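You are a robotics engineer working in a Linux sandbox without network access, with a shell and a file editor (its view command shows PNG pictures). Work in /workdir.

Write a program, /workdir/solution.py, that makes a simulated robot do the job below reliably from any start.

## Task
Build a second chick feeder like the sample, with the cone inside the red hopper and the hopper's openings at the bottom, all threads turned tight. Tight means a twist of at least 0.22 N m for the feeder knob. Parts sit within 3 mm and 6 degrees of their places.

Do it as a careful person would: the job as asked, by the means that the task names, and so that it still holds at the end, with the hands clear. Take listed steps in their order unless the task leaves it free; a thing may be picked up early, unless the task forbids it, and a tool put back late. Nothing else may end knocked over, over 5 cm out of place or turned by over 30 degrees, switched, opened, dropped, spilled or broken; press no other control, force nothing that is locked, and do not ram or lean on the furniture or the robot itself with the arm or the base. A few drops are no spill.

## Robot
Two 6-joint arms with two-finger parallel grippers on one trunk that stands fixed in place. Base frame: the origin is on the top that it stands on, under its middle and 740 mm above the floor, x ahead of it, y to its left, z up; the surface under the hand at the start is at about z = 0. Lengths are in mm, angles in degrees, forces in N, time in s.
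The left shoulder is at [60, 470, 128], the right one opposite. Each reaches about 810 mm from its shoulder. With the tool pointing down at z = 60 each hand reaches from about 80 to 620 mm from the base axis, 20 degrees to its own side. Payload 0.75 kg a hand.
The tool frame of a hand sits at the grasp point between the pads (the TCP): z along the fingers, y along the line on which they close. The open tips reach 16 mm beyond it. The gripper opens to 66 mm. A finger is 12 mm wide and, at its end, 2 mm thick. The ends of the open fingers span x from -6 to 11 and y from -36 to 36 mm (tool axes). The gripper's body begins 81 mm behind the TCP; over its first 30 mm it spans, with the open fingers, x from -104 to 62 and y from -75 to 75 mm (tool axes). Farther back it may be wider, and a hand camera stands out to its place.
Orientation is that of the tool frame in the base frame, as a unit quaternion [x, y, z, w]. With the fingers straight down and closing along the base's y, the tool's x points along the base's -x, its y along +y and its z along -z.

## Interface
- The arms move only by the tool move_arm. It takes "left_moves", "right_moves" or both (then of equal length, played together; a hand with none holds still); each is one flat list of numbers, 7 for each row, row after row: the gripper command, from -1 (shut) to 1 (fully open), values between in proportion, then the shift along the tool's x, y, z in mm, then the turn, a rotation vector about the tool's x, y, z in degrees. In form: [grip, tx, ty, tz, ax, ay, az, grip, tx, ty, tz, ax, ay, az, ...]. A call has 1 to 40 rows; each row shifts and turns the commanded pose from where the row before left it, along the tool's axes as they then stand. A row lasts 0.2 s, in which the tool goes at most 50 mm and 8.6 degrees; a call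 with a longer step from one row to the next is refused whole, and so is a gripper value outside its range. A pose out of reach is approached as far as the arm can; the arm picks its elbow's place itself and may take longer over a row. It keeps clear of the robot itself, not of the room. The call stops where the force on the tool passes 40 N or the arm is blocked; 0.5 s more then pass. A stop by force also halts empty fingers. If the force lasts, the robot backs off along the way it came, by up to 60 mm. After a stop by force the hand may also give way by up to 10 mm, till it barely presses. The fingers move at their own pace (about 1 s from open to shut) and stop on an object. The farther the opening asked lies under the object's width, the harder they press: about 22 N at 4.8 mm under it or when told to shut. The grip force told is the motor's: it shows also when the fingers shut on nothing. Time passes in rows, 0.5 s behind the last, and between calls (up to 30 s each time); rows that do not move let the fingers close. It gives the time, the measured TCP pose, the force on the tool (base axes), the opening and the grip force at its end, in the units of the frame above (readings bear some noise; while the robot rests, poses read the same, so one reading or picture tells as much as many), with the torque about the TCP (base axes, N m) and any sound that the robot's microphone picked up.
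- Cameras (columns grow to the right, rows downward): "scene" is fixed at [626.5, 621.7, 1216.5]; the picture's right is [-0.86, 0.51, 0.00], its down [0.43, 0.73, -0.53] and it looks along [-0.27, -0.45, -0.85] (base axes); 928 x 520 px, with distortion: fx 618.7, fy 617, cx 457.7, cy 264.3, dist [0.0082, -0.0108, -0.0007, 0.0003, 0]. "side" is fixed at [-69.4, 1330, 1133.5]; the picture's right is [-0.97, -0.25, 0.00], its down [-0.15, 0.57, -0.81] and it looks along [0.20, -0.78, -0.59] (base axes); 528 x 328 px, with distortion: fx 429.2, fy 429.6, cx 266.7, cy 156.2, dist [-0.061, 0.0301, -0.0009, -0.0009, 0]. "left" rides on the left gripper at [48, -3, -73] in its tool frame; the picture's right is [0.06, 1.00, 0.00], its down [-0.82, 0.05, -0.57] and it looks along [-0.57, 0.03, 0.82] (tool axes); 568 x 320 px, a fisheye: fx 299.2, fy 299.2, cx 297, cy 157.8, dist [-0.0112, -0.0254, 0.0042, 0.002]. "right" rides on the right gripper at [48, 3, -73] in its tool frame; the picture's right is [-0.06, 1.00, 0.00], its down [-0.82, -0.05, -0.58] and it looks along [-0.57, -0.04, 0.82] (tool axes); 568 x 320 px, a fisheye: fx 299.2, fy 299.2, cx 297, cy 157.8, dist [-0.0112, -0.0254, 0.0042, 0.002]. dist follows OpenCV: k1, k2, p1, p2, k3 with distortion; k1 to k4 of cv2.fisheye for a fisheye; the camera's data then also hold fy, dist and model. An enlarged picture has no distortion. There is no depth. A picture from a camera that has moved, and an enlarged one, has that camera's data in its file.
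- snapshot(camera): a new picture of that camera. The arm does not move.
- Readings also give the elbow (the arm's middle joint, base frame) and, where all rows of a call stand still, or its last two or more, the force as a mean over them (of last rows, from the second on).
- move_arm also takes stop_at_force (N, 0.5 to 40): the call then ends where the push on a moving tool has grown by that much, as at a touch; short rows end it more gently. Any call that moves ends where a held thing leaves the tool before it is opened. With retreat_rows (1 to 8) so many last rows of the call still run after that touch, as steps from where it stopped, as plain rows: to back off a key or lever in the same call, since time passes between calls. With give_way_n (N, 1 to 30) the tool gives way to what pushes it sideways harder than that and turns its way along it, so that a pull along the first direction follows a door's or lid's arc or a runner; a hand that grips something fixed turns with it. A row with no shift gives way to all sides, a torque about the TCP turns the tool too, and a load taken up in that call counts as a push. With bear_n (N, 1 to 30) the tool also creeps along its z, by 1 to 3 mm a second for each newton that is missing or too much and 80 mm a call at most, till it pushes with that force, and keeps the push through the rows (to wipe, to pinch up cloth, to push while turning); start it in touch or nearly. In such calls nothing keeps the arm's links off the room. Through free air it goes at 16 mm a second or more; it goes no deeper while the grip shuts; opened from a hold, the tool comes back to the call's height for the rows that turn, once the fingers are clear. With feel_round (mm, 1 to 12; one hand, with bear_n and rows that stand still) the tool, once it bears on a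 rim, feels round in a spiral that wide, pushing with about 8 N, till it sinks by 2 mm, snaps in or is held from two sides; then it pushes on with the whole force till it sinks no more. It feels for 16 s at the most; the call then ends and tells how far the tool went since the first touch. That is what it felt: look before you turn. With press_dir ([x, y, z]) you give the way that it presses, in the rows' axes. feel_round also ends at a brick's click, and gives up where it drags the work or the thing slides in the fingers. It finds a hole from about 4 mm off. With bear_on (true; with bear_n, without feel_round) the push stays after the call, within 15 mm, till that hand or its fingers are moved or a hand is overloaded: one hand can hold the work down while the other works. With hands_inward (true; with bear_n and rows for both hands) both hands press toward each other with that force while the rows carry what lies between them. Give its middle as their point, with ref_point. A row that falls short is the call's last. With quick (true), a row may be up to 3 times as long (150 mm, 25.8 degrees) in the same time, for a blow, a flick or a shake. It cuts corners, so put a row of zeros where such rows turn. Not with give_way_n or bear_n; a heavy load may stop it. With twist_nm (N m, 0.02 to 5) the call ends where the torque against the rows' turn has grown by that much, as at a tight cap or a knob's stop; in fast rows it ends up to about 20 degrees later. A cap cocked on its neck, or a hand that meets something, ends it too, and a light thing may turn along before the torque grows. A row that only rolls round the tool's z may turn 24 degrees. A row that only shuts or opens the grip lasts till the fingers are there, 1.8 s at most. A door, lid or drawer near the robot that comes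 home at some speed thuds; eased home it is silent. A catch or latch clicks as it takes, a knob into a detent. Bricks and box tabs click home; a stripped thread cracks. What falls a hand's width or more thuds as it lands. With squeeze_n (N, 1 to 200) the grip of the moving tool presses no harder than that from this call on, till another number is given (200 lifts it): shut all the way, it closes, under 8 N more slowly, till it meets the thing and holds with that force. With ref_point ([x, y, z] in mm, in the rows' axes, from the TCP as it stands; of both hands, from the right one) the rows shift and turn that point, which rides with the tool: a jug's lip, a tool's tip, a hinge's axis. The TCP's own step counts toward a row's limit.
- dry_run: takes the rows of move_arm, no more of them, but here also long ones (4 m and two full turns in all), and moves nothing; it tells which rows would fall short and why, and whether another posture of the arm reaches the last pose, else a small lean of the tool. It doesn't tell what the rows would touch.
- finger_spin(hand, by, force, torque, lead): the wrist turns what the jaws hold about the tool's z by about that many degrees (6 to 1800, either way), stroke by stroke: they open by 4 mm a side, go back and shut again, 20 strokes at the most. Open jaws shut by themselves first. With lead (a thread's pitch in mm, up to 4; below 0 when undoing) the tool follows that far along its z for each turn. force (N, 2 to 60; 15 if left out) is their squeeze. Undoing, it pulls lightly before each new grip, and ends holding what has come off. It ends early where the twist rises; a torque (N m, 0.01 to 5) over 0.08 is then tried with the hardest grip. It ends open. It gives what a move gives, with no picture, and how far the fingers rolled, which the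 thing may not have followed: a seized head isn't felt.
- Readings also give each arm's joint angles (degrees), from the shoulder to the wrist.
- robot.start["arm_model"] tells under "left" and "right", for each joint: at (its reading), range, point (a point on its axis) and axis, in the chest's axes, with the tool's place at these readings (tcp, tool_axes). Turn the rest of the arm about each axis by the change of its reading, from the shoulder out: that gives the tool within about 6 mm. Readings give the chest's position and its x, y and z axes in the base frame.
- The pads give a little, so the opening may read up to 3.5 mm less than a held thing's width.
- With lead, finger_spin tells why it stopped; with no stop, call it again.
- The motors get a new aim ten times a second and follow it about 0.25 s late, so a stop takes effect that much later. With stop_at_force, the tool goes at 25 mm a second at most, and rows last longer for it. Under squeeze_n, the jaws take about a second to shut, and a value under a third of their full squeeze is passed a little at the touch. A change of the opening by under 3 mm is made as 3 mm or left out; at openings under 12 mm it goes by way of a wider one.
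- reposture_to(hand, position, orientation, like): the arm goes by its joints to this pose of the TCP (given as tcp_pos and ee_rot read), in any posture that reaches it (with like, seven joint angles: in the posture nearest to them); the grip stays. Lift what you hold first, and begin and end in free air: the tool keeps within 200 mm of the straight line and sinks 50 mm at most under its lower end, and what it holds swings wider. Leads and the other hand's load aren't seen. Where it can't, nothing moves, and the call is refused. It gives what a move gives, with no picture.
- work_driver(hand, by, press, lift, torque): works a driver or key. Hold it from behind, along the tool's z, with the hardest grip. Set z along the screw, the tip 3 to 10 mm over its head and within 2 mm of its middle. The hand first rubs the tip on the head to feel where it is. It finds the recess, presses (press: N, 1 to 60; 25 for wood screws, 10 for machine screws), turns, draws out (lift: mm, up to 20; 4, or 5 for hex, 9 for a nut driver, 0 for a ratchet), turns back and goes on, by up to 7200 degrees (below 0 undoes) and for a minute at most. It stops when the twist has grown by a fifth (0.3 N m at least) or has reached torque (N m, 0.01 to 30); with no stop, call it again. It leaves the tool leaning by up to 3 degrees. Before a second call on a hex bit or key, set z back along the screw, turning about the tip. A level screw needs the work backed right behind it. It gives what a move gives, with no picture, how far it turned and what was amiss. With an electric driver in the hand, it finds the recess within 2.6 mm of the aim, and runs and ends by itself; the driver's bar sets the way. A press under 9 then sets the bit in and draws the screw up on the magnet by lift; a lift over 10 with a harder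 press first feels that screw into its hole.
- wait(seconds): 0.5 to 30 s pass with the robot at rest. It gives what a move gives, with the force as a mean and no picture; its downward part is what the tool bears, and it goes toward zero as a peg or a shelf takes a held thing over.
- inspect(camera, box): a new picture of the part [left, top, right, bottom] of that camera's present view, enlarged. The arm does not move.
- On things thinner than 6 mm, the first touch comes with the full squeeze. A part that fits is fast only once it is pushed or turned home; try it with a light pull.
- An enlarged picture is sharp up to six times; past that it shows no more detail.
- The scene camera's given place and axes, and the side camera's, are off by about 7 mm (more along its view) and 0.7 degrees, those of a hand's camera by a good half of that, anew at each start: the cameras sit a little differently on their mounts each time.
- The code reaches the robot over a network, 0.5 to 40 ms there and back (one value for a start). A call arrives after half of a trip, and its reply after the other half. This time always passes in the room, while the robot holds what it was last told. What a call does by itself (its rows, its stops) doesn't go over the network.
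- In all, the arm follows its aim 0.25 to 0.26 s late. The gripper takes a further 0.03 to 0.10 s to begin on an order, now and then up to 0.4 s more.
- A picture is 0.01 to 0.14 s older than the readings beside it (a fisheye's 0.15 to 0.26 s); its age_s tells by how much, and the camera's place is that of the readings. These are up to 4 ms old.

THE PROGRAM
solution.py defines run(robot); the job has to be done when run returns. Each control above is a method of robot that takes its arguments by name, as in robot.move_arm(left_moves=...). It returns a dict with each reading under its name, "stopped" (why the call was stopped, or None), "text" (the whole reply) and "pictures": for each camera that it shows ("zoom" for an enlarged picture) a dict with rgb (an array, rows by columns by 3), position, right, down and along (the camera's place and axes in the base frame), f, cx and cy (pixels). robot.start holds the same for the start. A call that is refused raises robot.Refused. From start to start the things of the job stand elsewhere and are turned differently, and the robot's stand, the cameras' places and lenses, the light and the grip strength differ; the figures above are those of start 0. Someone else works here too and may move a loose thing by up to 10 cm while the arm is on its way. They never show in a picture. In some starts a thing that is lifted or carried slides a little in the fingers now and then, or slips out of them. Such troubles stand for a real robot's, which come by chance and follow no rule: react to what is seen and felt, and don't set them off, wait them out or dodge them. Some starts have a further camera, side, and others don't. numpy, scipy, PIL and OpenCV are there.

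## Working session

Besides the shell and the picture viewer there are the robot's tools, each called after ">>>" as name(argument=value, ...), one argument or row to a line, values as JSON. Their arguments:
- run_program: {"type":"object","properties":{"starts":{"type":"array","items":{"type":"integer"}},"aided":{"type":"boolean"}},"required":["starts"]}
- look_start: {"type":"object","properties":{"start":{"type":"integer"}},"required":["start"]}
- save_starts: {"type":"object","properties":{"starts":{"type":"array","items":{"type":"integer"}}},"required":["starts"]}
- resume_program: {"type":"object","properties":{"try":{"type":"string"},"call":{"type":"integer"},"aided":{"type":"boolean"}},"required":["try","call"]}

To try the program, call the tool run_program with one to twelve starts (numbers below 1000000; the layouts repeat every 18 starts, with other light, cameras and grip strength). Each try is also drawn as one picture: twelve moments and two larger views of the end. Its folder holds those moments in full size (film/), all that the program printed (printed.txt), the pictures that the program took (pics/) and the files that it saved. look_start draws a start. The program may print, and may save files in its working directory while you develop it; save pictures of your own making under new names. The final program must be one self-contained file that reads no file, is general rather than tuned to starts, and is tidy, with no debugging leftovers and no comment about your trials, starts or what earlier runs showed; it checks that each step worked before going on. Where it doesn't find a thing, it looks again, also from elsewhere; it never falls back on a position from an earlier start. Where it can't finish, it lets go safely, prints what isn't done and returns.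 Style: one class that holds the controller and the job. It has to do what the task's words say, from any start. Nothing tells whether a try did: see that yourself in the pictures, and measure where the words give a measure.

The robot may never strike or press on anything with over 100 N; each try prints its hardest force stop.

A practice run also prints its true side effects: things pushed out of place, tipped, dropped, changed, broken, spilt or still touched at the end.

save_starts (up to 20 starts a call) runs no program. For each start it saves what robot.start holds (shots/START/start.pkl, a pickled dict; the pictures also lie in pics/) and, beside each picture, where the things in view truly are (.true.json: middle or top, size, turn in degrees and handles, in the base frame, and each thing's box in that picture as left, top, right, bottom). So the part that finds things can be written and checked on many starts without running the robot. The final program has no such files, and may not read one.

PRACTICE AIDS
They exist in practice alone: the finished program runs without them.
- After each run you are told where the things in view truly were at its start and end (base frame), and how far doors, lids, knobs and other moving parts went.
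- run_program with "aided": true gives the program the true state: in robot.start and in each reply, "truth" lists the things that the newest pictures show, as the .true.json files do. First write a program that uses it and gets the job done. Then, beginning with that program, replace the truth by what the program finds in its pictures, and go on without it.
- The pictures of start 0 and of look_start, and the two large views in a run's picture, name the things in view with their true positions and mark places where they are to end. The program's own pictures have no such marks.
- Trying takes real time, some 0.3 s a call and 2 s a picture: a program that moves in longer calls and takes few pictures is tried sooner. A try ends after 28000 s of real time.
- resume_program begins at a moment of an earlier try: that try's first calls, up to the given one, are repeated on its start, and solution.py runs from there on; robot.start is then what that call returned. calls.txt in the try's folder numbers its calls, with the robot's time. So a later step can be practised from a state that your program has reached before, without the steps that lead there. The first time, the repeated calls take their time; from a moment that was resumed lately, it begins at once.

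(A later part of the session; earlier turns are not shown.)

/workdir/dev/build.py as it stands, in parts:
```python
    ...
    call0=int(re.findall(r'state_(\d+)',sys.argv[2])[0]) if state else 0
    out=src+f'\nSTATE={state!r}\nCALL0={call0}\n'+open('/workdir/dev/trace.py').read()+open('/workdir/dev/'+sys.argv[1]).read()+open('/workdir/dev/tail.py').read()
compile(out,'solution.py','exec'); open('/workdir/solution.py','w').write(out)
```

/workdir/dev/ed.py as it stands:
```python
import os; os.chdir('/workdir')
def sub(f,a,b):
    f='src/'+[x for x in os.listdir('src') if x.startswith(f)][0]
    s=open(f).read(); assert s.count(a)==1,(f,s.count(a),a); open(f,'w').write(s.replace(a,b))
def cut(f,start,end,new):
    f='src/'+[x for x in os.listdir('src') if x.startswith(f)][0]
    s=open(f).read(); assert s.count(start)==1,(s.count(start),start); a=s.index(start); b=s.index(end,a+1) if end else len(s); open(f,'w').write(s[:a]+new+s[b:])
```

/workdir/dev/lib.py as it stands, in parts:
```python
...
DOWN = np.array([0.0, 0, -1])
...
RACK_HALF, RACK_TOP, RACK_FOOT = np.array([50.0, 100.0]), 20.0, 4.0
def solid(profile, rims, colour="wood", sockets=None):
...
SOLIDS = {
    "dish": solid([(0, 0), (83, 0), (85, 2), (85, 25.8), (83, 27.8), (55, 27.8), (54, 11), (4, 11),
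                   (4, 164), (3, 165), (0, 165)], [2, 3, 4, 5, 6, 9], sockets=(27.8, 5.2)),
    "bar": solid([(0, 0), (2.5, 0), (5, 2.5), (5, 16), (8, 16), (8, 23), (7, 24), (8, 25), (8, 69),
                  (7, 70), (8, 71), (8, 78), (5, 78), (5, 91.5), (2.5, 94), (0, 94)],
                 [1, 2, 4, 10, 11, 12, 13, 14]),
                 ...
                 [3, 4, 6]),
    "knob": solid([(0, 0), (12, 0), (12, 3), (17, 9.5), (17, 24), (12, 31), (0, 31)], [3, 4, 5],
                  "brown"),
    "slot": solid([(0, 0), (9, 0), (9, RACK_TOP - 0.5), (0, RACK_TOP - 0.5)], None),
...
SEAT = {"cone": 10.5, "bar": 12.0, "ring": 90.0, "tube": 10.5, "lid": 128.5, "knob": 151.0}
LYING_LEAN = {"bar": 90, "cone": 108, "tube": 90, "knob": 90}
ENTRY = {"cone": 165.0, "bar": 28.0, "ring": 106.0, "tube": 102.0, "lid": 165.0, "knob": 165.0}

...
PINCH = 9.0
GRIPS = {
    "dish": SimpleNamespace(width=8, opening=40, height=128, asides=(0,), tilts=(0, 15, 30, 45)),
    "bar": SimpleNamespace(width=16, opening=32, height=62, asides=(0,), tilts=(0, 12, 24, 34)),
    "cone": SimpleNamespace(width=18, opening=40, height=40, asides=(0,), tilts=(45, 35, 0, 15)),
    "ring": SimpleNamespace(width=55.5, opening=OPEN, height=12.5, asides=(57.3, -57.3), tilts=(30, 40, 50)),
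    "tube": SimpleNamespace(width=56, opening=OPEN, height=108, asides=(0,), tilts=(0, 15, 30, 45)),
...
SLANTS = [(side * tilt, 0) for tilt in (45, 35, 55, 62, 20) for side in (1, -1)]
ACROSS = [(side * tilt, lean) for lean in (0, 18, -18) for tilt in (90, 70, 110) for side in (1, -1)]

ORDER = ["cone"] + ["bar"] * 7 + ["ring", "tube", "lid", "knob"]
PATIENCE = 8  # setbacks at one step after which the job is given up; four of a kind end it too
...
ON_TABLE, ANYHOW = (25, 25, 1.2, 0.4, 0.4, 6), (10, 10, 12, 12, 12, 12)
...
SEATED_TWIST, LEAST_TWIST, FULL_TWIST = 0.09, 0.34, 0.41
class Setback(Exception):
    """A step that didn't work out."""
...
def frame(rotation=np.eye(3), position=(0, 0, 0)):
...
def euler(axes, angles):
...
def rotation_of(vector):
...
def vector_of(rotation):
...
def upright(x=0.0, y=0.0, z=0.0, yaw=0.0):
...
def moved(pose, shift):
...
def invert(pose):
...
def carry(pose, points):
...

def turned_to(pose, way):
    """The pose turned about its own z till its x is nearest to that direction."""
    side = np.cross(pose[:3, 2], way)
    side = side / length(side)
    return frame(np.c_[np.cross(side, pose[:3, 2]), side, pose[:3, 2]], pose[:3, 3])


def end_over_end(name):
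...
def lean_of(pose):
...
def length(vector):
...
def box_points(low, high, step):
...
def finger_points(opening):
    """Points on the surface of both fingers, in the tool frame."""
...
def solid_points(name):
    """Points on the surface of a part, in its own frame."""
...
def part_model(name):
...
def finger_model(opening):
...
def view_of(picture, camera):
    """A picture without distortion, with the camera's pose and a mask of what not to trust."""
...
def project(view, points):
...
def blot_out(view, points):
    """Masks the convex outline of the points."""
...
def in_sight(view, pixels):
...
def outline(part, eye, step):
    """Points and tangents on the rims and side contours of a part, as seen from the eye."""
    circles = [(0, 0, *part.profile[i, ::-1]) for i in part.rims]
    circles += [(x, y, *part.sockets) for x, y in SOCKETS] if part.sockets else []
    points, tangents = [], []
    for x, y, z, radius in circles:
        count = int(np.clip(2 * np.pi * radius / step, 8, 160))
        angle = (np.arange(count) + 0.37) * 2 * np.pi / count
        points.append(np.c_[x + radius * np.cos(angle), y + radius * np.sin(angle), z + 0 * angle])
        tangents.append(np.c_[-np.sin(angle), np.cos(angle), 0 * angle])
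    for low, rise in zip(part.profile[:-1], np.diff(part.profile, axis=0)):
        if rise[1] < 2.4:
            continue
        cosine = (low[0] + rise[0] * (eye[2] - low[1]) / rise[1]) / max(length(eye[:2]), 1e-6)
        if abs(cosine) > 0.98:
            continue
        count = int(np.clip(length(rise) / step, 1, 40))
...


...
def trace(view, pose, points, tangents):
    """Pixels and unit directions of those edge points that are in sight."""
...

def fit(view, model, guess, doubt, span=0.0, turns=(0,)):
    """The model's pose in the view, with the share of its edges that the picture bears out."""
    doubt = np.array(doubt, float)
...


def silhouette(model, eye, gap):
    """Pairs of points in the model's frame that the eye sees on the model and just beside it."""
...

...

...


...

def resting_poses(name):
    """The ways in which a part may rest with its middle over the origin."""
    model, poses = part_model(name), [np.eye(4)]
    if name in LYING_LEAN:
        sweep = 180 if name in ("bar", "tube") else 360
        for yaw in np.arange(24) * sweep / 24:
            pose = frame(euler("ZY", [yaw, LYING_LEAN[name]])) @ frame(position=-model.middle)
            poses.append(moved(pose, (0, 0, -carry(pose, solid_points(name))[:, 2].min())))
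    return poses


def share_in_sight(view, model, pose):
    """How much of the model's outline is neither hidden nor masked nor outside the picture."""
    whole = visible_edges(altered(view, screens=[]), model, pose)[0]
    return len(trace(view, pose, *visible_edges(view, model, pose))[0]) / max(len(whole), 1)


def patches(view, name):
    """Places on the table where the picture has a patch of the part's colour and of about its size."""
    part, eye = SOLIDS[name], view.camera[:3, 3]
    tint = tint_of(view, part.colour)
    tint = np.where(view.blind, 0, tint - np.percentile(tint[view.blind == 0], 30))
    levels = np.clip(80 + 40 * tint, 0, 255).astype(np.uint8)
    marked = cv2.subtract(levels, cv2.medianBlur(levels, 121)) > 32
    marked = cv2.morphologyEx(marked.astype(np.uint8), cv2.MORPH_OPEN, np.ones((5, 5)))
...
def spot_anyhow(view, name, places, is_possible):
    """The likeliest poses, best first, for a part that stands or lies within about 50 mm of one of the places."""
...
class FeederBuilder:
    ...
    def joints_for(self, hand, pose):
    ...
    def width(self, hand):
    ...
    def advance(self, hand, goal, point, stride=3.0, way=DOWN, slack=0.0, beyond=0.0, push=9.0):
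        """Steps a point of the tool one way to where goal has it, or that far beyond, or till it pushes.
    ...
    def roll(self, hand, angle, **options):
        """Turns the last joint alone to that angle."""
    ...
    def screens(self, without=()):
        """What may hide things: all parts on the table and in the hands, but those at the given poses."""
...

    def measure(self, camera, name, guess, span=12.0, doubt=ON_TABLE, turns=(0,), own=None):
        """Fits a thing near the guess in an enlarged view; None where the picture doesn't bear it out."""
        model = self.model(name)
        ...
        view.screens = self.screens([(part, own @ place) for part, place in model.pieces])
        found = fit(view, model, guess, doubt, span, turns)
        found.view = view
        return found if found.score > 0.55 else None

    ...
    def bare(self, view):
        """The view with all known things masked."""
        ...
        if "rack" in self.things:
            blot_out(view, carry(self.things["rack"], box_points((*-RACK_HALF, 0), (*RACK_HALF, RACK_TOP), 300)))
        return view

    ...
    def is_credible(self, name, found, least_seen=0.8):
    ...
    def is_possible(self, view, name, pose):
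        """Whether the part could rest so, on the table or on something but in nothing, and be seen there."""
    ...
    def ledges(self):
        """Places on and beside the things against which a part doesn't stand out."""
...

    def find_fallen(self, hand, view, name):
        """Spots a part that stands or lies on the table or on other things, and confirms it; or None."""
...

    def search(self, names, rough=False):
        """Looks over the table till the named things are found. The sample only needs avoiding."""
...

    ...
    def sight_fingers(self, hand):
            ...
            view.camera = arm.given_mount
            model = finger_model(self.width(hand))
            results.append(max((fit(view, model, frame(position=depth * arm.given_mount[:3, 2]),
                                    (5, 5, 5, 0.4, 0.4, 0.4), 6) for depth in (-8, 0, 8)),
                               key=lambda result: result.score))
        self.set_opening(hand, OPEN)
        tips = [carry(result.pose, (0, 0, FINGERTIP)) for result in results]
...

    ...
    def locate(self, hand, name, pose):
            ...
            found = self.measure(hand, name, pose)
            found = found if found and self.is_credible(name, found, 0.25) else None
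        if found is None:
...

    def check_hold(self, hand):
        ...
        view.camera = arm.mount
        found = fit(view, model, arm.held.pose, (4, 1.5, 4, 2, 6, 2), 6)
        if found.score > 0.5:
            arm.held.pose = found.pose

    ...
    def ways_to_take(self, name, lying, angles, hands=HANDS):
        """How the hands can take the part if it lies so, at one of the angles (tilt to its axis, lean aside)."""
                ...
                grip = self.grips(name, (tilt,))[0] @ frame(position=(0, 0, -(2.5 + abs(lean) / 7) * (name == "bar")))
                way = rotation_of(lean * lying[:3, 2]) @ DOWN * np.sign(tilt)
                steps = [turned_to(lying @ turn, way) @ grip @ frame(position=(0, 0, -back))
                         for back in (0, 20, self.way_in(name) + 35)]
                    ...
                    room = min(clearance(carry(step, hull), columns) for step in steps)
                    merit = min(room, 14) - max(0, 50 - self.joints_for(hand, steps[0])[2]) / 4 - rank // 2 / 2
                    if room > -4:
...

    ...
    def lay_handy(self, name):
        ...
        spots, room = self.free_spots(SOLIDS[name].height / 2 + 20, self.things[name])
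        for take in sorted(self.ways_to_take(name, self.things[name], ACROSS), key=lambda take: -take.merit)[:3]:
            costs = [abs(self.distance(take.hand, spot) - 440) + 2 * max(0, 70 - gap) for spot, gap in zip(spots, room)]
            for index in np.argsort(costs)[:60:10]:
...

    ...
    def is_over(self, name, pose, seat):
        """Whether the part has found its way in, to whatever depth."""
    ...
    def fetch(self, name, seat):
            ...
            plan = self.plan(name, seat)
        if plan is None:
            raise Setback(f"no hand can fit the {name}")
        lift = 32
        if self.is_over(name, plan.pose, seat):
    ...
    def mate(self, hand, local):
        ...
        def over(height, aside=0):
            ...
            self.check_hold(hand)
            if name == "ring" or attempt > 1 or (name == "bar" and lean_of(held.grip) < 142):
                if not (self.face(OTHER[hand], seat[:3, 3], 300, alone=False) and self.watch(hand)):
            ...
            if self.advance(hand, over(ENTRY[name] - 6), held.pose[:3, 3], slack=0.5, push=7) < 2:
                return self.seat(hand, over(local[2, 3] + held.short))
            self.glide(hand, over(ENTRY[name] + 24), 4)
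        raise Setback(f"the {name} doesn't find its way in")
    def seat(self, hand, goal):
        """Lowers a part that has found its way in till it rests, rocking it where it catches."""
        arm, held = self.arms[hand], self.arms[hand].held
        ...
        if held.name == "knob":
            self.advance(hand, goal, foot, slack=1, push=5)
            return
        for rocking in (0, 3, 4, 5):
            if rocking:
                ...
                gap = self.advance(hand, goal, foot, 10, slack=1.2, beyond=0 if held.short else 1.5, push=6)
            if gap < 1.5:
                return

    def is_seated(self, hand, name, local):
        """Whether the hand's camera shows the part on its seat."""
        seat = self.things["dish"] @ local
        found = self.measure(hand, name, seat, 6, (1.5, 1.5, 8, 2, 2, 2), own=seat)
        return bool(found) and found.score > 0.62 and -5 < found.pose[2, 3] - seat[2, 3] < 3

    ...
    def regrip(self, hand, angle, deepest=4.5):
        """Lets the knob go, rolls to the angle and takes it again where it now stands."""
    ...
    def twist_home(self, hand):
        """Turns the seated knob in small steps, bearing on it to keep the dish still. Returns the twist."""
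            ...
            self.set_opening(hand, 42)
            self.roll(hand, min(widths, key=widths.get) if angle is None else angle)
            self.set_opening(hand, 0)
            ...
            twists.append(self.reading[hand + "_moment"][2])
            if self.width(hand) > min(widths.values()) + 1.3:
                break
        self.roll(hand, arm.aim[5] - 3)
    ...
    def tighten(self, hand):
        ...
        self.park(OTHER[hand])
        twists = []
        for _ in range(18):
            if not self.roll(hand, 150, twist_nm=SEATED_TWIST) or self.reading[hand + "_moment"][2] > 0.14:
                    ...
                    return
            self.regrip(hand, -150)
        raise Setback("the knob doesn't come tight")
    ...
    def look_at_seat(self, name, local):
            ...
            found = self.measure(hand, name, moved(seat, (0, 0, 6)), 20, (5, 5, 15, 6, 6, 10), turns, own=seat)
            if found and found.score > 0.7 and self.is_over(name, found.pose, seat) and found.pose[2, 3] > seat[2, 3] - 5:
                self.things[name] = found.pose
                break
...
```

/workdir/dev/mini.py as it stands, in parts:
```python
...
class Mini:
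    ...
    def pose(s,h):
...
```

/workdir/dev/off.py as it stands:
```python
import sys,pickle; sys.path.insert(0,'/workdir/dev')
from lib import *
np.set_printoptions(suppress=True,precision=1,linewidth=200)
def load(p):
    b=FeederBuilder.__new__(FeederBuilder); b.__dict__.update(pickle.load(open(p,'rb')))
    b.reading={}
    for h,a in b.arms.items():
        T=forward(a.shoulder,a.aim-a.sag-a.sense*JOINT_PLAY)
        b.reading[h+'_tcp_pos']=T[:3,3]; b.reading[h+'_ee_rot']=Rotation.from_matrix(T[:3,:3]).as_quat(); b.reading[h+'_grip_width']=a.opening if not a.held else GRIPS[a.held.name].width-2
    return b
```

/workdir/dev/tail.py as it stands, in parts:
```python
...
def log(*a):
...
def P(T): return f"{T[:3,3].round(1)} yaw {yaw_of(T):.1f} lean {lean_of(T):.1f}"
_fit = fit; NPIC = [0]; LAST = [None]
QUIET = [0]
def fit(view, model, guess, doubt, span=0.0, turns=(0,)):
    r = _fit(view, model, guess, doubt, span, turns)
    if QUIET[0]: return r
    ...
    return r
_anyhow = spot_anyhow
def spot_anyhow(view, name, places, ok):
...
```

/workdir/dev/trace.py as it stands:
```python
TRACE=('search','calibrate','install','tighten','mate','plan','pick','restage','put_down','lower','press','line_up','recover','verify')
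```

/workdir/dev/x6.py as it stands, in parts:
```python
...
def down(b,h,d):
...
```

View /workdir/v/m.png

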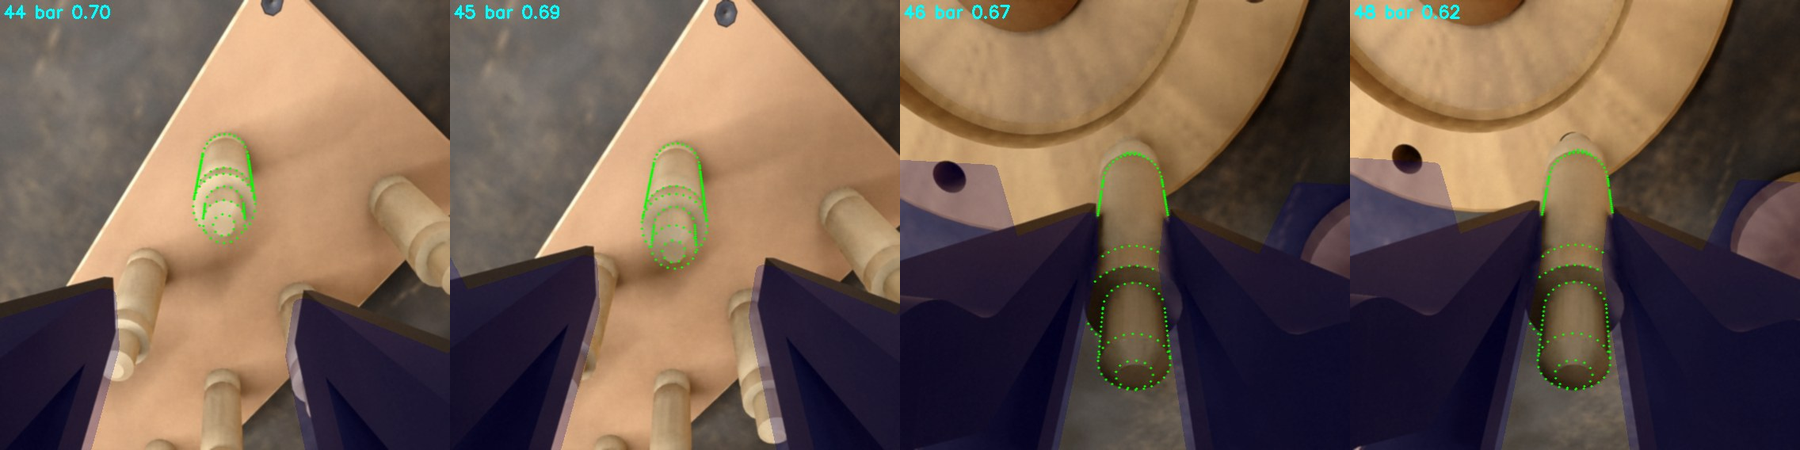

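```bash
cd /workdir/dev && cat > h1.py <<'E'
from off import *
import lib,glob,json,re,time
from PIL import Image
def cases(name='bar',pat='037_*'):
    out=[]
    for d in sorted(glob.glob('/workdir/runs/'+pat)):
        calls=[l.split() for l in open(d+'/calls.txt') if l[0].isdigit()]
        insp=[int(c[0]) for c in calls if c[-1]=='inspect']
        zooms=sorted(glob.glob(d+'/pics/*_zoom.png'),key=lambda f:int(f.split('/')[-1].split('_')[0]))
        assert len(insp)==len(zooms),(d,len(insp),len(zooms))
        L=open(d+'/log.txt').read().split('\n')
        for i,l in enumerate(L):
            m=re.match(r'\[(\d+) t\d+\] mate (\w+)',l)
            if m and L[i+1].strip().startswith('fit'):
                n=int(m[1]); b=load(f'{d}/state_{n}.pkl'); h=m[2]; a=b.arms[h]
                if a.held.name!=name: continue
                k=next(j for j,c in enumerate(insp) if c>n)
                pic=json.load(open(zooms[k][:-3]+'json')); pic['rgb']=np.array(Image.open(zooms[k]).convert('RGB'))
                view=view_of(pic,a.mount); fingers=finger_points(GRIPS[name].width-1)
                for side in (fingers[fingers[:, 1] > 0], fingers[fingers[:, 1] < 0]):
                    blot_out(view, side[side[:, 2] > -30]); blot_out(view, side[side[:, 2] < -25])
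                out.append((d[-7:]+f':{n}',view,a.held.pose))
    return out
def pitch(p,g): return vector_of(p[:3,:3]@g[:3,:3].T)[1]
def about(pose,deg): 
    c=frame(position=(0,0,PINCH)); return c@frame(euler('y',deg))@invert(c)@pose
if __name__=='__main__':
    C=cases(); model=part_model('bar')
    base=list(SOLIDS['bar'].rims)
    for tag,view,g in C:
        s=tag
        for rims in (base,base+[7]):
            SOLIDS['bar'].rims=rims; s+=' ||'
            for d in (-6,0,6):
                f=fit(view,model,about(g,d),(4,1.5,4,2,6,2),0)
                s+=f' {f.score:.2f} x{(f.pose[0,3]-g[0,3]):+.1f} p{pitch(f.pose,g):+.1f} |'
        print(s)
E
python3 h1.py
```

```text
start38:128 || 0.91 x+0.5 p+0.6 | 0.91 x+0.5 p+0.6 | 0.91 x+0.5 p+0.6 | || 0.84 x+0.5 p+0.6 | 0.85 x+0.4 p+0.5 | 0.85 x+0.5 p+0.6 |
start38:168 || 0.47 x-3.7 p-6.9 | 0.86 x+0.5 p-0.2 | 0.54 x+1.9 p+2.5 | || 0.50 x-1.6 p-3.8 | 0.82 x-0.0 p-0.6 | 0.79 x+0.5 p-0.2 |
start38:208 || 0.56 x-3.0 p-6.0 | 0.91 x+0.8 p+0.2 | 0.90 x+0.8 p+0.2 | || 0.56 x-0.9 p-2.1 | 0.87 x+0.1 p-0.3 | 0.86 x+0.1 p-0.4 |
start38:249 || 0.58 x+0.3 p-0.2 | 0.91 x+1.2 p+1.1 | 0.91 x+1.2 p+1.1 | || 0.54 x-1.1 p-2.9 | 0.85 x+1.2 p+1.0 | 0.85 x+1.2 p+1.0 |
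start38:293 || 0.94 x+1.8 p+1.0 | 0.93 x+1.9 p+1.1 | 0.93 x+1.9 p+1.1 | || 0.91 x+1.4 p+0.7 | 0.86 x+1.9 p+1.1 | 0.86 x+1.9 p+1.1 |
start38:334 || 0.57 x-3.6 p-3.0 | 0.87 x+0.2 p-0.1 | 0.58 x+1.1 p+2.2 | || 0.84 x-0.4 p-0.6 | 0.82 x+0.4 p+0.1 | 0.62 x+1.5 p+2.7 |
start38:370 || 0.64 x-3.5 p-3.5 | 0.83 x+0.2 p-0.5 | 0.54 x+1.3 p+2.8 | || 0.79 x-0.4 p-1.1 | 0.77 x+0.3 p-0.6 | 0.59 x+1.4 p+2.9 |
start47:130 || 0.48 x-2.1 p-4.0 | 0.67 x-1.7 p-1.2 | 0.85 x+2.9 p+2.3 | || 0.53 x+0.9 p+0.3 | 0.85 x+2.1 p+1.7 | 0.85 x+2.4 p+1.9 |
start47:195 || 0.93 x+0.4 p-0.1 | 0.93 x+0.4 p-0.1 | 0.93 x+0.5 p-0.1 | || 0.86 x+0.4 p-0.1 | 0.86 x+0.4 p-0.1 | 0.86 x+0.5 p-0.1 |
start47:236 || 0.63 x-3.1 p-2.9 | 0.78 x+0.8 p+0.2 | 0.51 x+1.3 p+3.2 | || 0.59 x-3.1 p-3.0 | 0.74 x+0.8 p+0.1 | 0.73 x+0.8 p+0.1 |
start47:272 || 0.68 x-2.9 p-2.8 | 0.90 x+1.4 p+0.4 | 0.55 x+2.4 p+2.4 | || 0.90 x+1.0 p+0.1 | 0.88 x+0.7 p-0.1 | 0.61 x+2.6 p+2.5 |
start47:313 || 0.94 x+2.2 p+1.5 | 0.94 x+2.2 p+1.5 | 0.94 x+2.2 p+1.5 | || 0.58 x-0.7 p-2.7 | 0.88 x+1.7 p+1.1 | 0.88 x+2.1 p+1.4 |
start47:352 || 0.87 x-0.2 p+0.2 | 0.89 x-0.5 p-0.0 | 0.89 x-0.5 p-0.0 | || 0.57 x-3.9 p-4.9 | 0.83 x-0.2 p+0.1 | 0.83 x-0.5 p-0.1 |
start47:392 || 0.60 x-3.7 p-5.9 | 0.87 x+0.6 p+0.5 | 0.88 x+0.6 p+0.5 | || 0.58 x-3.7 p-5.8 | 0.83 x-0.1 p-0.1 | 0.83 x-0.1 p-0.1 |
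start47:429 || 0.63 x-3.3 p-3.2 | 0.73 x+0.8 p+0.0 | 0.49 x+1.1 p+2.9 | || 0.59 x-3.3 p-3.2 | 0.72 x-0.0 p-0.6 | 0.49 x+2.0 p+3.9 |
start50:223 || 0.50 x-5.4 p-5.6 | 0.93 x+0.1 p+0.4 | 0.94 x+0.2 p+0.5 | || 0.55 x-2.7 p-3.8 | 0.86 x-0.0 p+0.3 | 0.86 x+0.0 p+0.3 |
start50:263 || 0.65 x-3.4 p-2.4 | 0.88 x+0.8 p+0.8 | 0.86 x+0.9 p+0.9 | || 0.85 x+0.6 p+0.7 | 0.87 x+0.3 p+0.4 | 0.62 x+1.5 p+2.2 |
start50:314 || 0.91 x+0.9 p+0.1 | 0.91 x+0.9 p+0.1 | 0.91 x+1.0 p+0.1 | || 0.59 x-0.2 p-1.4 | 0.85 x+1.0 p+0.1 | 0.84 x+1.0 p+0.1 |
start50:356 || 0.93 x+2.2 p+3.3 | 0.97 x+2.2 p+3.3 | 0.97 x+2.2 p+3.3 | || 0.89 x+2.2 p+3.3 | 0.94 x+2.2 p+3.3 | 0.94 x+2.2 p+3.3 |
start50:412 || 0.87 x+0.3 p+0.5 | 0.86 x+0.3 p+0.5 | 0.85 x+0.3 p+0.5 | || 0.51 x-1.0 p-1.4 | 0.81 x+0.2 p+0.5 | 0.81 x+0.3 p+0.5 |
start50:454 || 0.86 x+0.3 p+0.3 | 0.87 x+0.3 p+0.4 | 0.86 x+0.4 p+0.4 | || 0.53 x-2.3 p-4.2 | 0.82 x-0.4 p-0.1 | 0.83 x-0.1 p+0.1 |
start50:496 || 0.83 x+2.0 p+1.4 | 0.83 x+2.0 p+1.4 | 0.83 x+2.0 p+1.4 | || 0.52 x-2.1 p-5.4 | 0.79 x+1.3 p+0.9 | 0.59 x+2.0 p+2.7 |
start51:258 || 0.69 x-3.8 p-3.3 | 0.83 x+0.3 p-0.1 | 0.51 x+1.5 p+2.8 | || 0.86 x-0.1 p-0.5 | 0.84 x-0.3 p-0.6 | 0.54 x+2.4 p+2.7 |
start51:296 || 0.84 x+1.1 p+0.3 | 0.84 x+1.2 p+0.4 | 0.84 x+1.2 p+0.4 | || 0.83 x+0.5 p-0.2 | 0.80 x+0.5 p-0.1 | 0.82 x+1.0 p+0.2 |
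start51:336 || 0.64 x-4.6 p-6.3 | 0.92 x+0.1 p-0.5 | 0.90 x+0.3 p-0.4 | || 0.60 x-4.6 p-6.4 | 0.91 x-0.2 p-0.8 | 0.90 x-0.2 p-0.8 |
start51:403 || 0.91 x+0.3 p+0.1 | 0.91 x+0.3 p+0.1 | 0.55 x+1.6 p+2.5 | || 0.90 x-0.4 p-0.4 | 0.90 x-0.3 p-0.4 | 0.88 x+0.1 p-0.1 |
start51:448 || 0.72 x-3.7 p-3.5 | 0.83 x+0.5 p-0.2 | 0.84 x+0.5 p-0.2 | || 0.67 x-3.7 p-3.4 | 0.82 x+0.0 p-0.6 | 0.78 x+0.5 p-0.2 |
start51:484 || 0.68 x-3.1 p-4.1 | 0.91 x+0.6 p-0.3 | 0.90 x+0.6 p-0.3 | || 0.88 x-0.0 p-0.8 | 0.86 x-0.1 p-0.9 | 0.58 x+2.5 p+2.9 |
start51:520 || 0.68 x-4.1 p-4.0 | 0.85 x-0.1 p-0.8 | 0.56 x+0.8 p+1.8 | || 0.86 x-0.4 p-1.1 | 0.85 x-0.8 p-1.4 | 0.56 x+1.7 p+2.6 |
start52:141 || 0.90 x+1.3 p+0.0 | 0.90 x+1.3 p+0.0 | 0.60 x+2.6 p+3.4 | || 0.85 x+0.4 p-0.7 | 0.85 x+0.4 p-0.7 | 0.63 x+2.5 p+3.6 |
start52:219 || 0.89 x-0.1 p+0.2 | 0.90 x-0.0 p+0.2 | 0.90 x-0.0 p+0.2 | || 0.83 x-0.1 p+0.2 | 0.83 x-0.0 p+0.2 | 0.84 x-0.0 p+0.2 |
start52:257 || 0.58 x-5.3 p-8.1 | 0.88 x-0.3 p-0.2 | 0.89 x-0.2 p-0.2 | || 0.54 x-5.5 p-7.8 | 0.85 x-0.6 p-0.5 | 0.86 x-0.8 p-0.6 |
start52:300 || 0.61 x-3.8 p-8.2 | 0.90 x+0.3 p+0.1 | 0.88 x+0.3 p+0.1 | || 0.55 x-4.4 p-8.2 | 0.83 x+0.3 p+0.1 | 0.83 x+0.4 p+0.1 |
start52:340 || 0.90 x+0.7 p-0.3 | 0.90 x+0.7 p-0.3 | 0.90 x+0.7 p-0.3 | || 0.83 x+0.7 p-0.3 | 0.83 x+0.7 p-0.3 | 0.58 x+2.5 p+3.0 |
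start52:487 || 0.62 x-4.8 p-4.9 | 0.88 x-0.1 p-1.4 | 0.59 x+2.1 p+1.8 | || 0.54 x-4.7 p-5.0 | 0.81 x-0.1 p-1.3 | 0.62 x+2.0 p+2.0 |
start53:175 || 0.66 x-2.2 p-3.2 | 0.84 x+2.3 p+0.6 | 0.47 x+3.4 p+4.0 | || 0.61 x-1.8 p-3.5 | 0.82 x+2.0 p+0.3 | 0.53 x+3.4 p+4.1 |
start53:216 || 0.60 x-3.5 p-3.6 | 0.81 x+1.0 p+0.1 | 0.80 x+1.0 p+0.1 | || 0.74 x+1.0 p+0.0 | 0.75 x+0.9 p+0.0 | 0.74 x+1.0 p+0.1 |
start53:256 || 0.61 x-2.9 p-3.2 | 0.82 x+1.6 p+0.3 | 0.78 x+1.6 p+0.3 | || 0.54 x-3.0 p-3.3 | 0.79 x+0.7 p-0.5 | 0.76 x+0.9 p-0.4 |
start53:296 || 0.66 x-3.2 p-3.5 | 0.87 x+1.5 p+0.3 | 0.86 x+1.5 p+0.3 | || 0.55 x-3.5 p-6.5 | 0.84 x+0.6 p-0.3 | 0.80 x+1.5 p+0.3 |
start53:365 || 0.91 x+0.7 p+0.1 | 0.91 x+0.7 p+0.1 | 0.92 x+0.7 p+0.2 | || 0.84 x+0.7 p+0.1 | 0.84 x+0.7 p+0.1 | 0.84 x+0.7 p+0.2 |
start53:405 || 0.60 x-3.0 p-4.2 | 0.74 x+1.2 p-0.1 | 0.75 x+1.1 p-0.0 | || 0.56 x-3.0 p-4.2 | 0.68 x+1.2 p-0.1 | 0.68 x+1.3 p-0.1 |
start53:442 || 0.61 x-3.1 p-3.4 | 0.84 x+1.3 p+0.1 | 0.56 x+2.8 p+2.6 | || 0.55 x-3.2 p-3.4 | 0.77 x+1.3 p+0.1 | 0.57 x+2.7 p+2.1 |
start66:196 || 0.49 x-6.4 p-3.8 | 0.82 x-0.4 p+0.6 | 0.82 x-0.4 p+0.5 | || 0.77 x-0.5 p+0.5 | 0.76 x-0.4 p+0.5 | 0.75 x-0.4 p+0.6 |
start66:235 || 0.70 x-4.0 p-3.2 | 0.85 x+0.7 p+0.3 | 0.56 x+1.8 p+2.4 | || 0.85 x+0.3 p-0.0 | 0.84 x+0.4 p+0.0 | 0.62 x+2.1 p+2.9 |
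start66:274 || 0.86 x+0.1 p+0.3 | 0.87 x+0.2 p+0.4 | 0.87 x+0.2 p+0.4 | || 0.87 x-0.5 p-0.2 | 0.86 x-0.5 p-0.1 | 0.81 x+0.2 p+0.4 |
start66:304 || 0.87 x+1.8 p+1.5 | 0.88 x+1.8 p+1.5 | 0.89 x+1.8 p+1.5 | || 0.84 x+0.8 p+0.7 | 0.83 x+1.0 p+0.9 | 0.81 x+1.8 p+1.5 |
start66:348 || 0.54 x-2.8 p-5.0 | 0.87 x+0.9 p+0.6 | 0.85 x+0.9 p+0.6 | || 0.45 x-4.3 p-5.9 | 0.82 x+0.7 p+0.5 | 0.43 x+3.0 p+4.5 |
start66:403 || 0.85 x+0.9 p+0.7 | 0.85 x+0.9 p+0.7 | 0.85 x+0.9 p+0.7 | || 0.58 x-4.0 p-2.9 | 0.79 x+0.9 p+0.7 | 0.80 x+1.0 p+0.8 |
start66:446 || 0.59 x-4.1 p-3.1 | 0.79 x+1.0 p+0.7 | 0.78 x+1.0 p+0.7 | || 0.73 x+0.9 p+0.7 | 0.73 x+1.0 p+0.7 | 0.73 x+1.0 p+0.7 |
start67:186 || 0.88 x-1.3 p-0.2 | 0.88 x-1.3 p-0.1 | 0.87 x-1.3 p-0.2 | || 0.82 x-1.3 p-0.2 | 0.82 x-1.3 p-0.1 | 0.81 x-1.3 p-0.2 |
start67:224 || 0.86 x-1.2 p+0.0 | 0.86 x-1.2 p+0.0 | 0.86 x-1.2 p+0.0 | || 0.62 x-0.6 p+1.1 | 0.80 x-1.2 p+0.0 | 0.81 x-1.2 p+0.0 |
start67:262 || 0.63 x-2.7 p-1.9 | 0.84 x-1.8 p-1.0 | 0.84 x-1.8 p-1.0 | || 0.59 x-2.7 p-1.9 | 0.78 x-1.8 p-1.0 | 0.79 x-1.8 p-1.0 |
start67:299 || 0.88 x-1.7 p-0.5 | 0.89 x-1.7 p-0.5 | 0.90 x-1.6 p-0.5 | || 0.82 x-1.7 p-0.5 | 0.82 x-1.7 p-0.5 | 0.84 x-1.6 p-0.5 |
start67:337 || 0.83 x+0.1 p+0.0 | 0.83 x+0.1 p+0.1 | 0.83 x+0.1 p+0.1 | || 0.77 x+0.1 p+0.0 | 0.77 x+0.1 p+0.1 | 0.77 x+0.1 p+0.1 |
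start67:390 || 0.86 x+0.8 p-0.5 | 0.86 x+0.8 p-0.5 | 0.85 x+0.8 p-0.5 | || 0.80 x+0.8 p-0.5 | 0.80 x+0.8 p-0.5 | 0.79 x+0.8 p-0.5 |
start67:465 || 0.60 x-4.0 p-3.8 | 0.49 x+0.7 p+2.2 | 0.47 x+1.4 p+2.1 | || 0.56 x-4.0 p-3.8 | 0.73 x+0.6 p-0.1 | 0.55 x+1.6 p+4.2 |
```

```bash
cd /workdir/dev && cat > h2.py <<'E'
from h1 import *
from multiprocessing import Pool
cv2.setNumThreads(1)
name=sys.argv[1]; C=cases(name); model=part_model(name); D=(4,1.5,4,2,6,2)
def multi(view,g,H): return max((fit(view,model,about(g,d),D,6) for d in H),key=lambda f:f.score)
def job(i):
    tag,view,g=C[i]; rng=np.random.default_rng(i); t=time.process_time()
    ref=multi(view,g,(0,3,-3,6,-6)); t=time.process_time()-t; errs=[]
    for k in range(2):
        g2=moved(about(ref.pose,rng.uniform(-9,9)),(rng.uniform(-2,2),0,rng.uniform(-6,2)))
        errs.append([length(multi(view,g2,H).pose[:2,3]-ref.pose[:2,3]) for H in ((0,),(0,4,-4),(0,3,-3,7,-7))])
    return tag,ref.score,ref.pose[:3,3]-g[:3,3],pitch(ref.pose,g),t,errs
with Pool(2) as p: R=p.map(job,range(len(C)))
E=np.vstack([r[-1] for r in R]); print('frac >1.5mm',(E>1.5).mean(0).round(2).tolist(),'t',np.mean([r[4] for r in R]))
for r in R:
    if r[1]<0.78 or abs(r[2]).max()>2.5 or np.max(r[5],0)[2]>1.5: print(r[0],round(r[1],2),r[2],round(r[3],1),np.array(r[5]).ravel())
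E
time python3 h2.py bar
```

```text
frac >1.5mm [0.35, 0.11, 0.04] t 0.4645979299821428
start38:168 0.86 [ 0.6  0.3 -0.8] -0.1 [0.1 0.1 0.1 1.4 1.4 1.5]
start47:130 0.85 [2.9 0.1 0.2] 2.3 [0.  0.  0.  4.6 0.  0.1]
start47:429 0.73 [ 0.8  0.  -0.1] 0.0 [0.4 0.  0.  0.4 0.  0. ]
start50:356 0.97 [ 2.2 -0.2  3.7] 3.3 [0.  0.  0.  2.3 0.  0. ]
start51:258 0.83 [ 0.3  0.3 -0.6] -0.1 [2.5 4.4 3.3 0.  0.1 0.1]
start53:175 0.84 [ 2.3 -0.1 -0.4] 0.5 [4.7 0.  0.  3.8 3.8 3.8]
start53:405 0.75 [ 1.2  0.  -0.1] -0.1 [0.  0.  0.  6.1 0.  0. ]
start53:442 0.85 [1.3 0.1 0.4] 0.1 [2.8 1.7 1.6 1.2 0.  0. ]
start67:465 0.8 [ 0.6 -0.4  2.6] -0.1 [2.7 0.  0.  4.4 0.  0. ]
real	1m1.875s
user	1m59.907s
sys	0m0.842s
```

```bash
cd /workdir/dev && cat > e7.py <<'E'
from ed import *
# parts
sub('a','''    "knob": solid([(0, 0), (12, 0), (12, 3), (17, 9.5), (17, 24), (12, 31), (0, 31)], [3, 4, 5],
                  "brown"),''','''    "knob": solid([(0, 14), (4, 14), (4, 0), (12, 0), (12, 3), (17, 9.5), (17, 24), (12, 31), (0, 31)],
                  [5, 6, 7], "brown"),''')
sub('a','''LYING_LEAN = {"bar": 90, "cone": 108, "tube": 90, "knob": 90}
''','''LYING_LEAN = {"bar": 90, "cone": 108, "tube": 90, "lid": 90, "knob": 90}
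''')
sub('a','''ACROSS = [(side * tilt, lean) for lean in (0, 18, -18) for tilt in (90, 70, 110) for side in (1, -1)]
''','''ACROSS = [(side * tilt, lean) for lean in (0, 18, -18) for tilt in (90, 70, 110) for side in (1, -1)]
FROM_BENEATH = [(side * 135, lean) for lean in range(0, 360, 30) for side in (1, -1)]
''')
sub('a','''def turned_to(pose, way):''','''def turned_about(pose, point, turn):
    return frame(rotation_of(turn), point) @ moved(pose, -np.asarray(point))


def turned_to(pose, way):''')
sub('b','''    circles = [(0, 0, *part.profile[i, ::-1]) for i in part.rims]
''','''    beneath = [i for i, (radius, z) in enumerate(part.profile[:-1]) if radius and not z and eye[2] < 0]
    circles = [(0, 0, *part.profile[i, ::-1]) for i in sorted({*part.rims, *beneath})]
''')
sub('b','''def silhouette(model, eye, gap):''','''def best_fit(view, model, guesses, *options):
    return max((fit(view, model, guess, *options) for guess in guesses), key=lambda result: result.score)


def silhouette(model, eye, gap):''')
cut('b','def resting_poses(name):','def share_in_sight','''def resting_poses(name):
    """The ways in which a part may rest with its middle over the origin: standing, lying, upside down."""
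    model, poses = part_model(name), [np.eye(4)]
    if name in LYING_LEAN:
        sweep = 180 if name in ("bar", "tube") else 360
        for yaw in np.arange(24) * sweep / 24:
            pose = frame(euler("ZY", [yaw, LYING_LEAN[name]])) @ frame(position=-model.middle)
            poses.append(moved(pose, (0, 0, -carry(pose, solid_points(name))[:, 2].min())))
    return poses + [end_over_end(name)] * (name in ("lid", "knob"))


def notches(view, pose):
    """The share of the tube's wall, on the side that is in view, which is cut away at its foot."""
    eye, radius = carry(invert(pose), view.camera[:3, 3]), SOLIDS["tube"].radius
    angles = np.arctan2(eye[1], eye[0]) + np.radians(np.linspace(-70, 70, 57))
    pixels = project(view, np.stack([carry(pose, np.c_[radius * np.cos(angles), radius * np.sin(angles), z + 0 * angles])
                                     for z in (4, 16)]))
    seen = in_sight(view, pixels).all(0)
    x, y = np.moveaxis(pixels[:, seen].astype(int), -1, 0)
    end, wall = np.log(view.image[y, x, 0] + 0.02)
    return (np.abs(end - wall) > 0.4).sum() / len(angles)


''')
sub('d','''            results.append(max((fit(view, model, frame(position=depth * arm.given_mount[:3, 2]),
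                                    (5, 5, 5, 0.4, 0.4, 0.4), 6) for depth in (-8, 0, 8)),
                               key=lambda result: result.score))
''','''            guesses = [frame(position=depth * arm.given_mount[:3, 2]) for depth in (-8, 0, 8)]
            results.append(best_fit(view, finger_model(self.width(hand)), guesses, (5, 5, 5, 0.4, 0.4, 0.4), 6))
''')
sub('d','''            model = finger_model(self.width(hand))
''','')
sub('d','''doubt=ON_TABLE, turns=(0,), own=None):
        """Fits a thing near the guess in an enlarged view; None where the picture doesn't bear it out."""''','''doubt=ON_TABLE, turns=(0,), own=None, others=()):
        """Fits a thing near the guess, or the other guesses, in an enlarged view; None if it isn't borne out."""''')
sub('d','''        found = fit(view, model, guess, doubt, span, turns)
''','''        found = best_fit(view, model, [guess, *others], doubt, span, turns)
''')
sub('d','''            blot_out(view, carry(self.things["rack"], box_points((*-RACK_HALF, 0), (*RACK_HALF, RACK_TOP), 300)))
''','''            blot_out(view, carry(self.things["rack"], box_points((*-RACK_HALF, 0), (*RACK_HALF, RACK_TOP), 300)))
''')
cut('d','    def find_fallen(','    def search(','''    def examine(self, hand, name, guess):
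        """Fits a fallen part in an enlarged view, and tells its ends apart; None if it isn't there."""
        middle = part_model(name).middle
        others = [guess @ end_over_end(name)] * (name == "cone")
        if name in ("lid", "knob"):
            others = [moved(rest, carry(guess, middle) - carry(rest, middle)) for rest in resting_poses(name)]
        found = self.measure(hand, name, guess, 6, ANYHOW, others=others)
        if not found or found.score < 0.7 or not self.is_possible(found.view, name, found.pose):
            return None
        if name == "tube" and lean_of(found.pose) > 20:
            found.pose = max(found.pose, found.pose @ end_over_end(name), key=lambda pose: notches(found.view, pose))
        return found

    def find_fallen(self, hand, view, name):
        """Spots a part that stands or lies on the table or on other things, and confirms it; or None."""
        view.screens = self.screens()
        for places in (patches(self.bare(view), name), self.ledges()):
            places = places[in_sight(view, project(view, places)) & (np.abs(places[:, :2] - (320, 0)) < (380, 700)).all(1)]
            results = [self.examine(hand, name, guess) for guess in spot_anyhow(view, name, places, self.is_possible)]
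            if any(results):
                return max(filter(None, results), key=lambda found: found.score)
        return None

''')
sub('e','''found = found if found and self.is_credible(name, found, 0.25) else None''','''found = found if found and (found.score > 0.85 or self.is_credible(name, found, 0.25)) else None''')
sub('e','''        found = fit(view, model, arm.held.pose, (4, 1.5, 4, 2, 6, 2), 6)
''','''        guesses = [turned_about(arm.held.pose, (0, 0, PINCH), (0, swing, 0)) for swing in (0, 2.5, -2.5, 5, -5, 9, -9)]
        found = best_fit(view, model, guesses, (4, 1.5, 4, 2, 6, 2), 6)
''')
sub('e','''                way = rotation_of(lean * lying[:3, 2]) @ DOWN * np.sign(tilt)
''','''                way = (turned_to(lying, DOWN + (1e-3, 0, 0)) @ upright(yaw=lean))[:3, 0] * np.sign(tilt)
''')
sub('e','''        for take in sorted(self.ways_to_take(name, self.things[name], ACROSS), key=lambda take: -take.merit)[:3]:
''','''        takes = self.ways_to_take(name, self.things[name], FROM_BENEATH if lean_of(self.things[name]) > 150 else ACROSS)
        for take in sorted(takes, key=lambda take: -take.merit)[:3]:
''')
sub('e','''merit = min(room, 14) - max(0, 50 - self.joints_for(hand, steps[0])[2]) / 4 - rank // 2 / 2''','''merit = min(room, 14) - max(0, 50 - self.joints_for(hand, steps[0])[2]) / 4 - 3 * rank / len(angles)''')
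sub('z','''        if plan is None:
            raise Setback(f"no hand can fit the {name}")''','''        if plan is None:
            self.things.pop(name, None)
            raise Setback(f"no hand can fit the {name}")''')
sub('z','''name == "ring" or attempt > 1 or (name == "bar" and lean_of(held.grip) < 142):''','''name == "ring" or attempt > (name != "bar") or (name == "bar" and lean_of(held.grip) < 142):''')
sub('z','''                return self.seat(hand, over(local[2, 3] + held.short))
''','''                gap = self.seat(hand, over(local[2, 3] + held.short))
                held.seated = name != "bar" or gap > -2.2 or attempt > 1  # a bar that goes too deep has swung aside
                if held.seated:
                    return
''')
sub('z','''        """Lowers a part that has found its way in till it rests, rocking it where it catches."""''','''        """Lowers a part that has found its way in, rocking it where it catches. Returns the gap that is left."""''')
sub('z','''            self.advance(hand, goal, foot, slack=1, push=5)
            return
''','''            return self.advance(hand, goal, foot, slack=1, push=5)
''')
sub('z','''            if gap < 1.5:
                return

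''','''            if gap < 1.5:
                break
        return gap

''')
sub('z','''        found = self.measure(hand, name, seat, 6, (1.5, 1.5, 8, 2, 2, 2), own=seat)
''','''        play = 6 if name == "knob" else 1.5  # the dish may shift while the knob is turned
        found = self.measure(hand, name, seat, 5 + play, (play, play, 8, 2, 2, 2), own=seat)
''')
sub('z','''self.roll(hand, min(widths, key=widths.get) if angle is None else angle)''','''self.roll(hand, min(widths, key=widths.get) - 6 if angle is None else angle)''')
sub('z','''            if self.width(hand) > min(widths.values()) + 1.3:
''','''            if self.width(hand) > min(widths.values()) + 1.3 and len(twists) > 6:
''')
cut('z','''        twists = []
        for _ in range(18):''','''            self.regrip(hand, -150)''','''        wanted = FULL_TWIST
        for _ in range(18):
            if not self.roll(hand, 150, twist_nm=SEATED_TWIST) or self.reading[hand + "_moment"][2] > 0.14:
                if self.twist_home(hand) >= wanted:
                    return
                wanted = max(wanted - 0.025, LEAST_TWIST)
''')
sub('z','''            if found and found.score > 0.7 and self.is_over(name, found.pose, seat) and found.pose[2, 3] > seat[2, 3] - 5:
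''','''            lowest = seat[2, 3] + (-5 if name == "knob" else 2)
            if found and found.score > 0.7 and self.is_over(name, found.pose, seat) and found.pose[2, 3] > lowest:
''')
E
python3 e7.py && python3 - <<'E'
s=open('/workdir/dev/trace.py').read()
a=s.index('def fit(view'); b=s.index('_anyhow = spot_anyhow')
body=s[a:b].replace('def fit(view, model, guess, doubt, span=0.0, turns=(0,)):','def best_fit(view, model, guesses, *options):').replace('r = _fit(view, model, guess, doubt, span, turns)','r = _fit(view, model, guesses, *options); guess = guesses[0]')
s=s[:a].replace('_fit = fit;','_fit = best_fit;')+body+'''_notches = notches
def notches(view, pose):
    r = _notches(view, pose); log('   notches', r, P(pose)); return r
'''+s[b:]
open('/workdir/dev/trace.py','w').write(s)
E
python3 build.py x3.py; grep -n "[^_]fit(" ../src/*.py
```

```text
../src/b_vision.py:267:def fit(view, model, guess, doubt, span=0.0, turns=(0,)):
../src/b_vision.py:292:    return max((fit(view, model, guess, *options) for guess in guesses), key=lambda result: result.score)
../src/b_vision.py:425:    results = [fit(view, model, guess, ANYHOW) for guess in likeliest(shifts, min(3 * len(places), 12), 25)]Traceback (most recent call last):
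  File "<stdin>", line 2, in <module>
ValueError: substring not found
```

```bash
cd /workdir && python3 - <<'E'
s=open('/workdir/dev/tail.py').read()
a=s.index('def fit(view'); b=s.index('_anyhow = spot_anyhow')
body=s[a:b].replace('def fit(view, model, guess, doubt, span=0.0, turns=(0,)):','def best_fit(view, model, guesses, *options):').replace('r = _fit(view, model, guess, doubt, span, turns)','r = _fit(view, model, guesses, *options); guess = guesses[0]')
s=s[:a].replace('_fit = fit;','_fit = best_fit;')+body+'''_notches = notches
def notches(view, pose):
    r = _notches(view, pose); log('   notches', r, P(pose)); return r
'''+s[b:]
open('/workdir/dev/tail.py','w').write(s)
E
python3 dev/build.py x3.py; for p in cone bar ring tube lid knob; do echo -n "$p: "; cat runs/037_*/log.txt | grep -A1 -E "is_seated (left|right) $p" | grep "fit[0-9]" | awk '{gsub(/\]/,"",$NF); printf "%s(%s) ",$3,$NF}'; echo; done; grep -A14 "look_at_seat lid" runs/037_start50/log.txt | cut -c1-150 | head -30
```

```text
cone: 0.89(0.8) 0.89(0.5) 0.88(-0.2) 0.84(-0.3) 0.86(0.1) 0.84(-0.3) 0.84(0.1) 0.93(0.2) 
bar: 0.87(1.1) 0.91(0.1) 0.86(1.6) 0.85(0.2) 0.86(0.1) 0.92(-0.2) 0.86(-0.3) 0.18(7.7) 0.11(3.6) 0.05(3.6) 0.91(1.5) 0.91(0.4) 0.92(0.1) 0.79(0.1) 0.91(1.1) 0.88(-0.4) 0.81(0.5) 0.90(0.3) 0.89(0.7) 0.14(-1.9) 0.07(1.5) 0.91(-0.6) 0.89(-0.3) 0.85() 0.93(0.2) 0.83(0.7) 0.85(0.4) 0.90(1.2) 0.92(0.4) 0.87() 0.87(-0.1) 0.93(0.2) 0.87(0.4) 0.15(2.5) 0.20(1.7) 0.89(-0.3) 0.91(0.9) 0.91(-0.6) 0.83(-1.5) 0.24(2.4) 0.08(2.1) 0.89(0.4) 0.84(0.4) 0.80(0.4) 0.91(-0.3) 0.82(0.7) 0.85(-0.9) 0.87(0.1) 0.84(0.1) 0.81(0.9) 0.89(0.2) 0.86(0.2) 0.79(-0.3) 0.87(0.2) 0.82(0.6) 0.65(0.6) 0.90(0.2) 0.91(0.1) 0.83(-0.3) 0.88(0.4) 0.89(0.3) 0.85(1.7) 0.90() 
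ring: 0.76(1.3) 0.88() 0.86(1.1) 0.89(1.5) 0.91(1.1) 0.86(2.1) 0.86(0.3) 0.82(-0.1) 
tube: 0.95(0.2) 0.92(-1.2) 0.87(-0.4) 0.89(-0.6) 0.93(-0.1) 0.83() 0.86(-1.5) 0.95(-0.6) 
lid: 0.96(-0.4) 0.92(-1.1) 0.28(1.6) 0.30(0.7) 0.99(0.2) 0.96(0.3) 0.97(-0.1) 0.96(-1.4) 0.99(-1.1) 
knob: 0.93(-2.3) 0.92(-2.3) 0.96() 0.40(1.9) 0.91(-2.6) 0.96(-2.2) 0.90(-2.1) 
[637 t1020] look_at_seat lid [  0.   0. 128.]
   fit170 bar+cone+dish+ring+tube 0.74 n813 [213.3   8.3   0.2] yaw 137.1 lean 0.2 d [ 0.2  0.  -0.6]
[640 t1030] is_seated left lid [  0.   0. 128.]
   fit171 lid 0.28 n265 [213.1   7.6 130.3] yaw 137.1 lean 2.5 d [ 0.1 -0.5  1.6]
   -> is_seated False
   fit172 lid 0.47 n205 [208.8  19.1 122.3] yaw 131.0 lean 18.5 d [ -4.3  14.1 -13. ]
   fit173 bar+cone+dish+ring+tube 0.71 n836 [213.2   8.2   0.9] yaw 137.1 lean 0.5 d [0.  0.3 0.7]
[645 t1042] is_seated right lid [  0.   0. 128.]
   fit174 lid 0.30 n266 [213.7   9.8 130.1] yaw 137.1 lean 2.1 d [0.1 0.  0.7]
   -> is_seated False
   fit175 lid 0.78 n200 [212.3   8.9 125. ] yaw 134.3 lean 1.0 d [ -1.1  -0.4 -10.4]
   -> look_at_seat False
   -> find False
[647 t1042] plan lid [213.   9. 129.]
   RAISED install no hand can fit the lid
```

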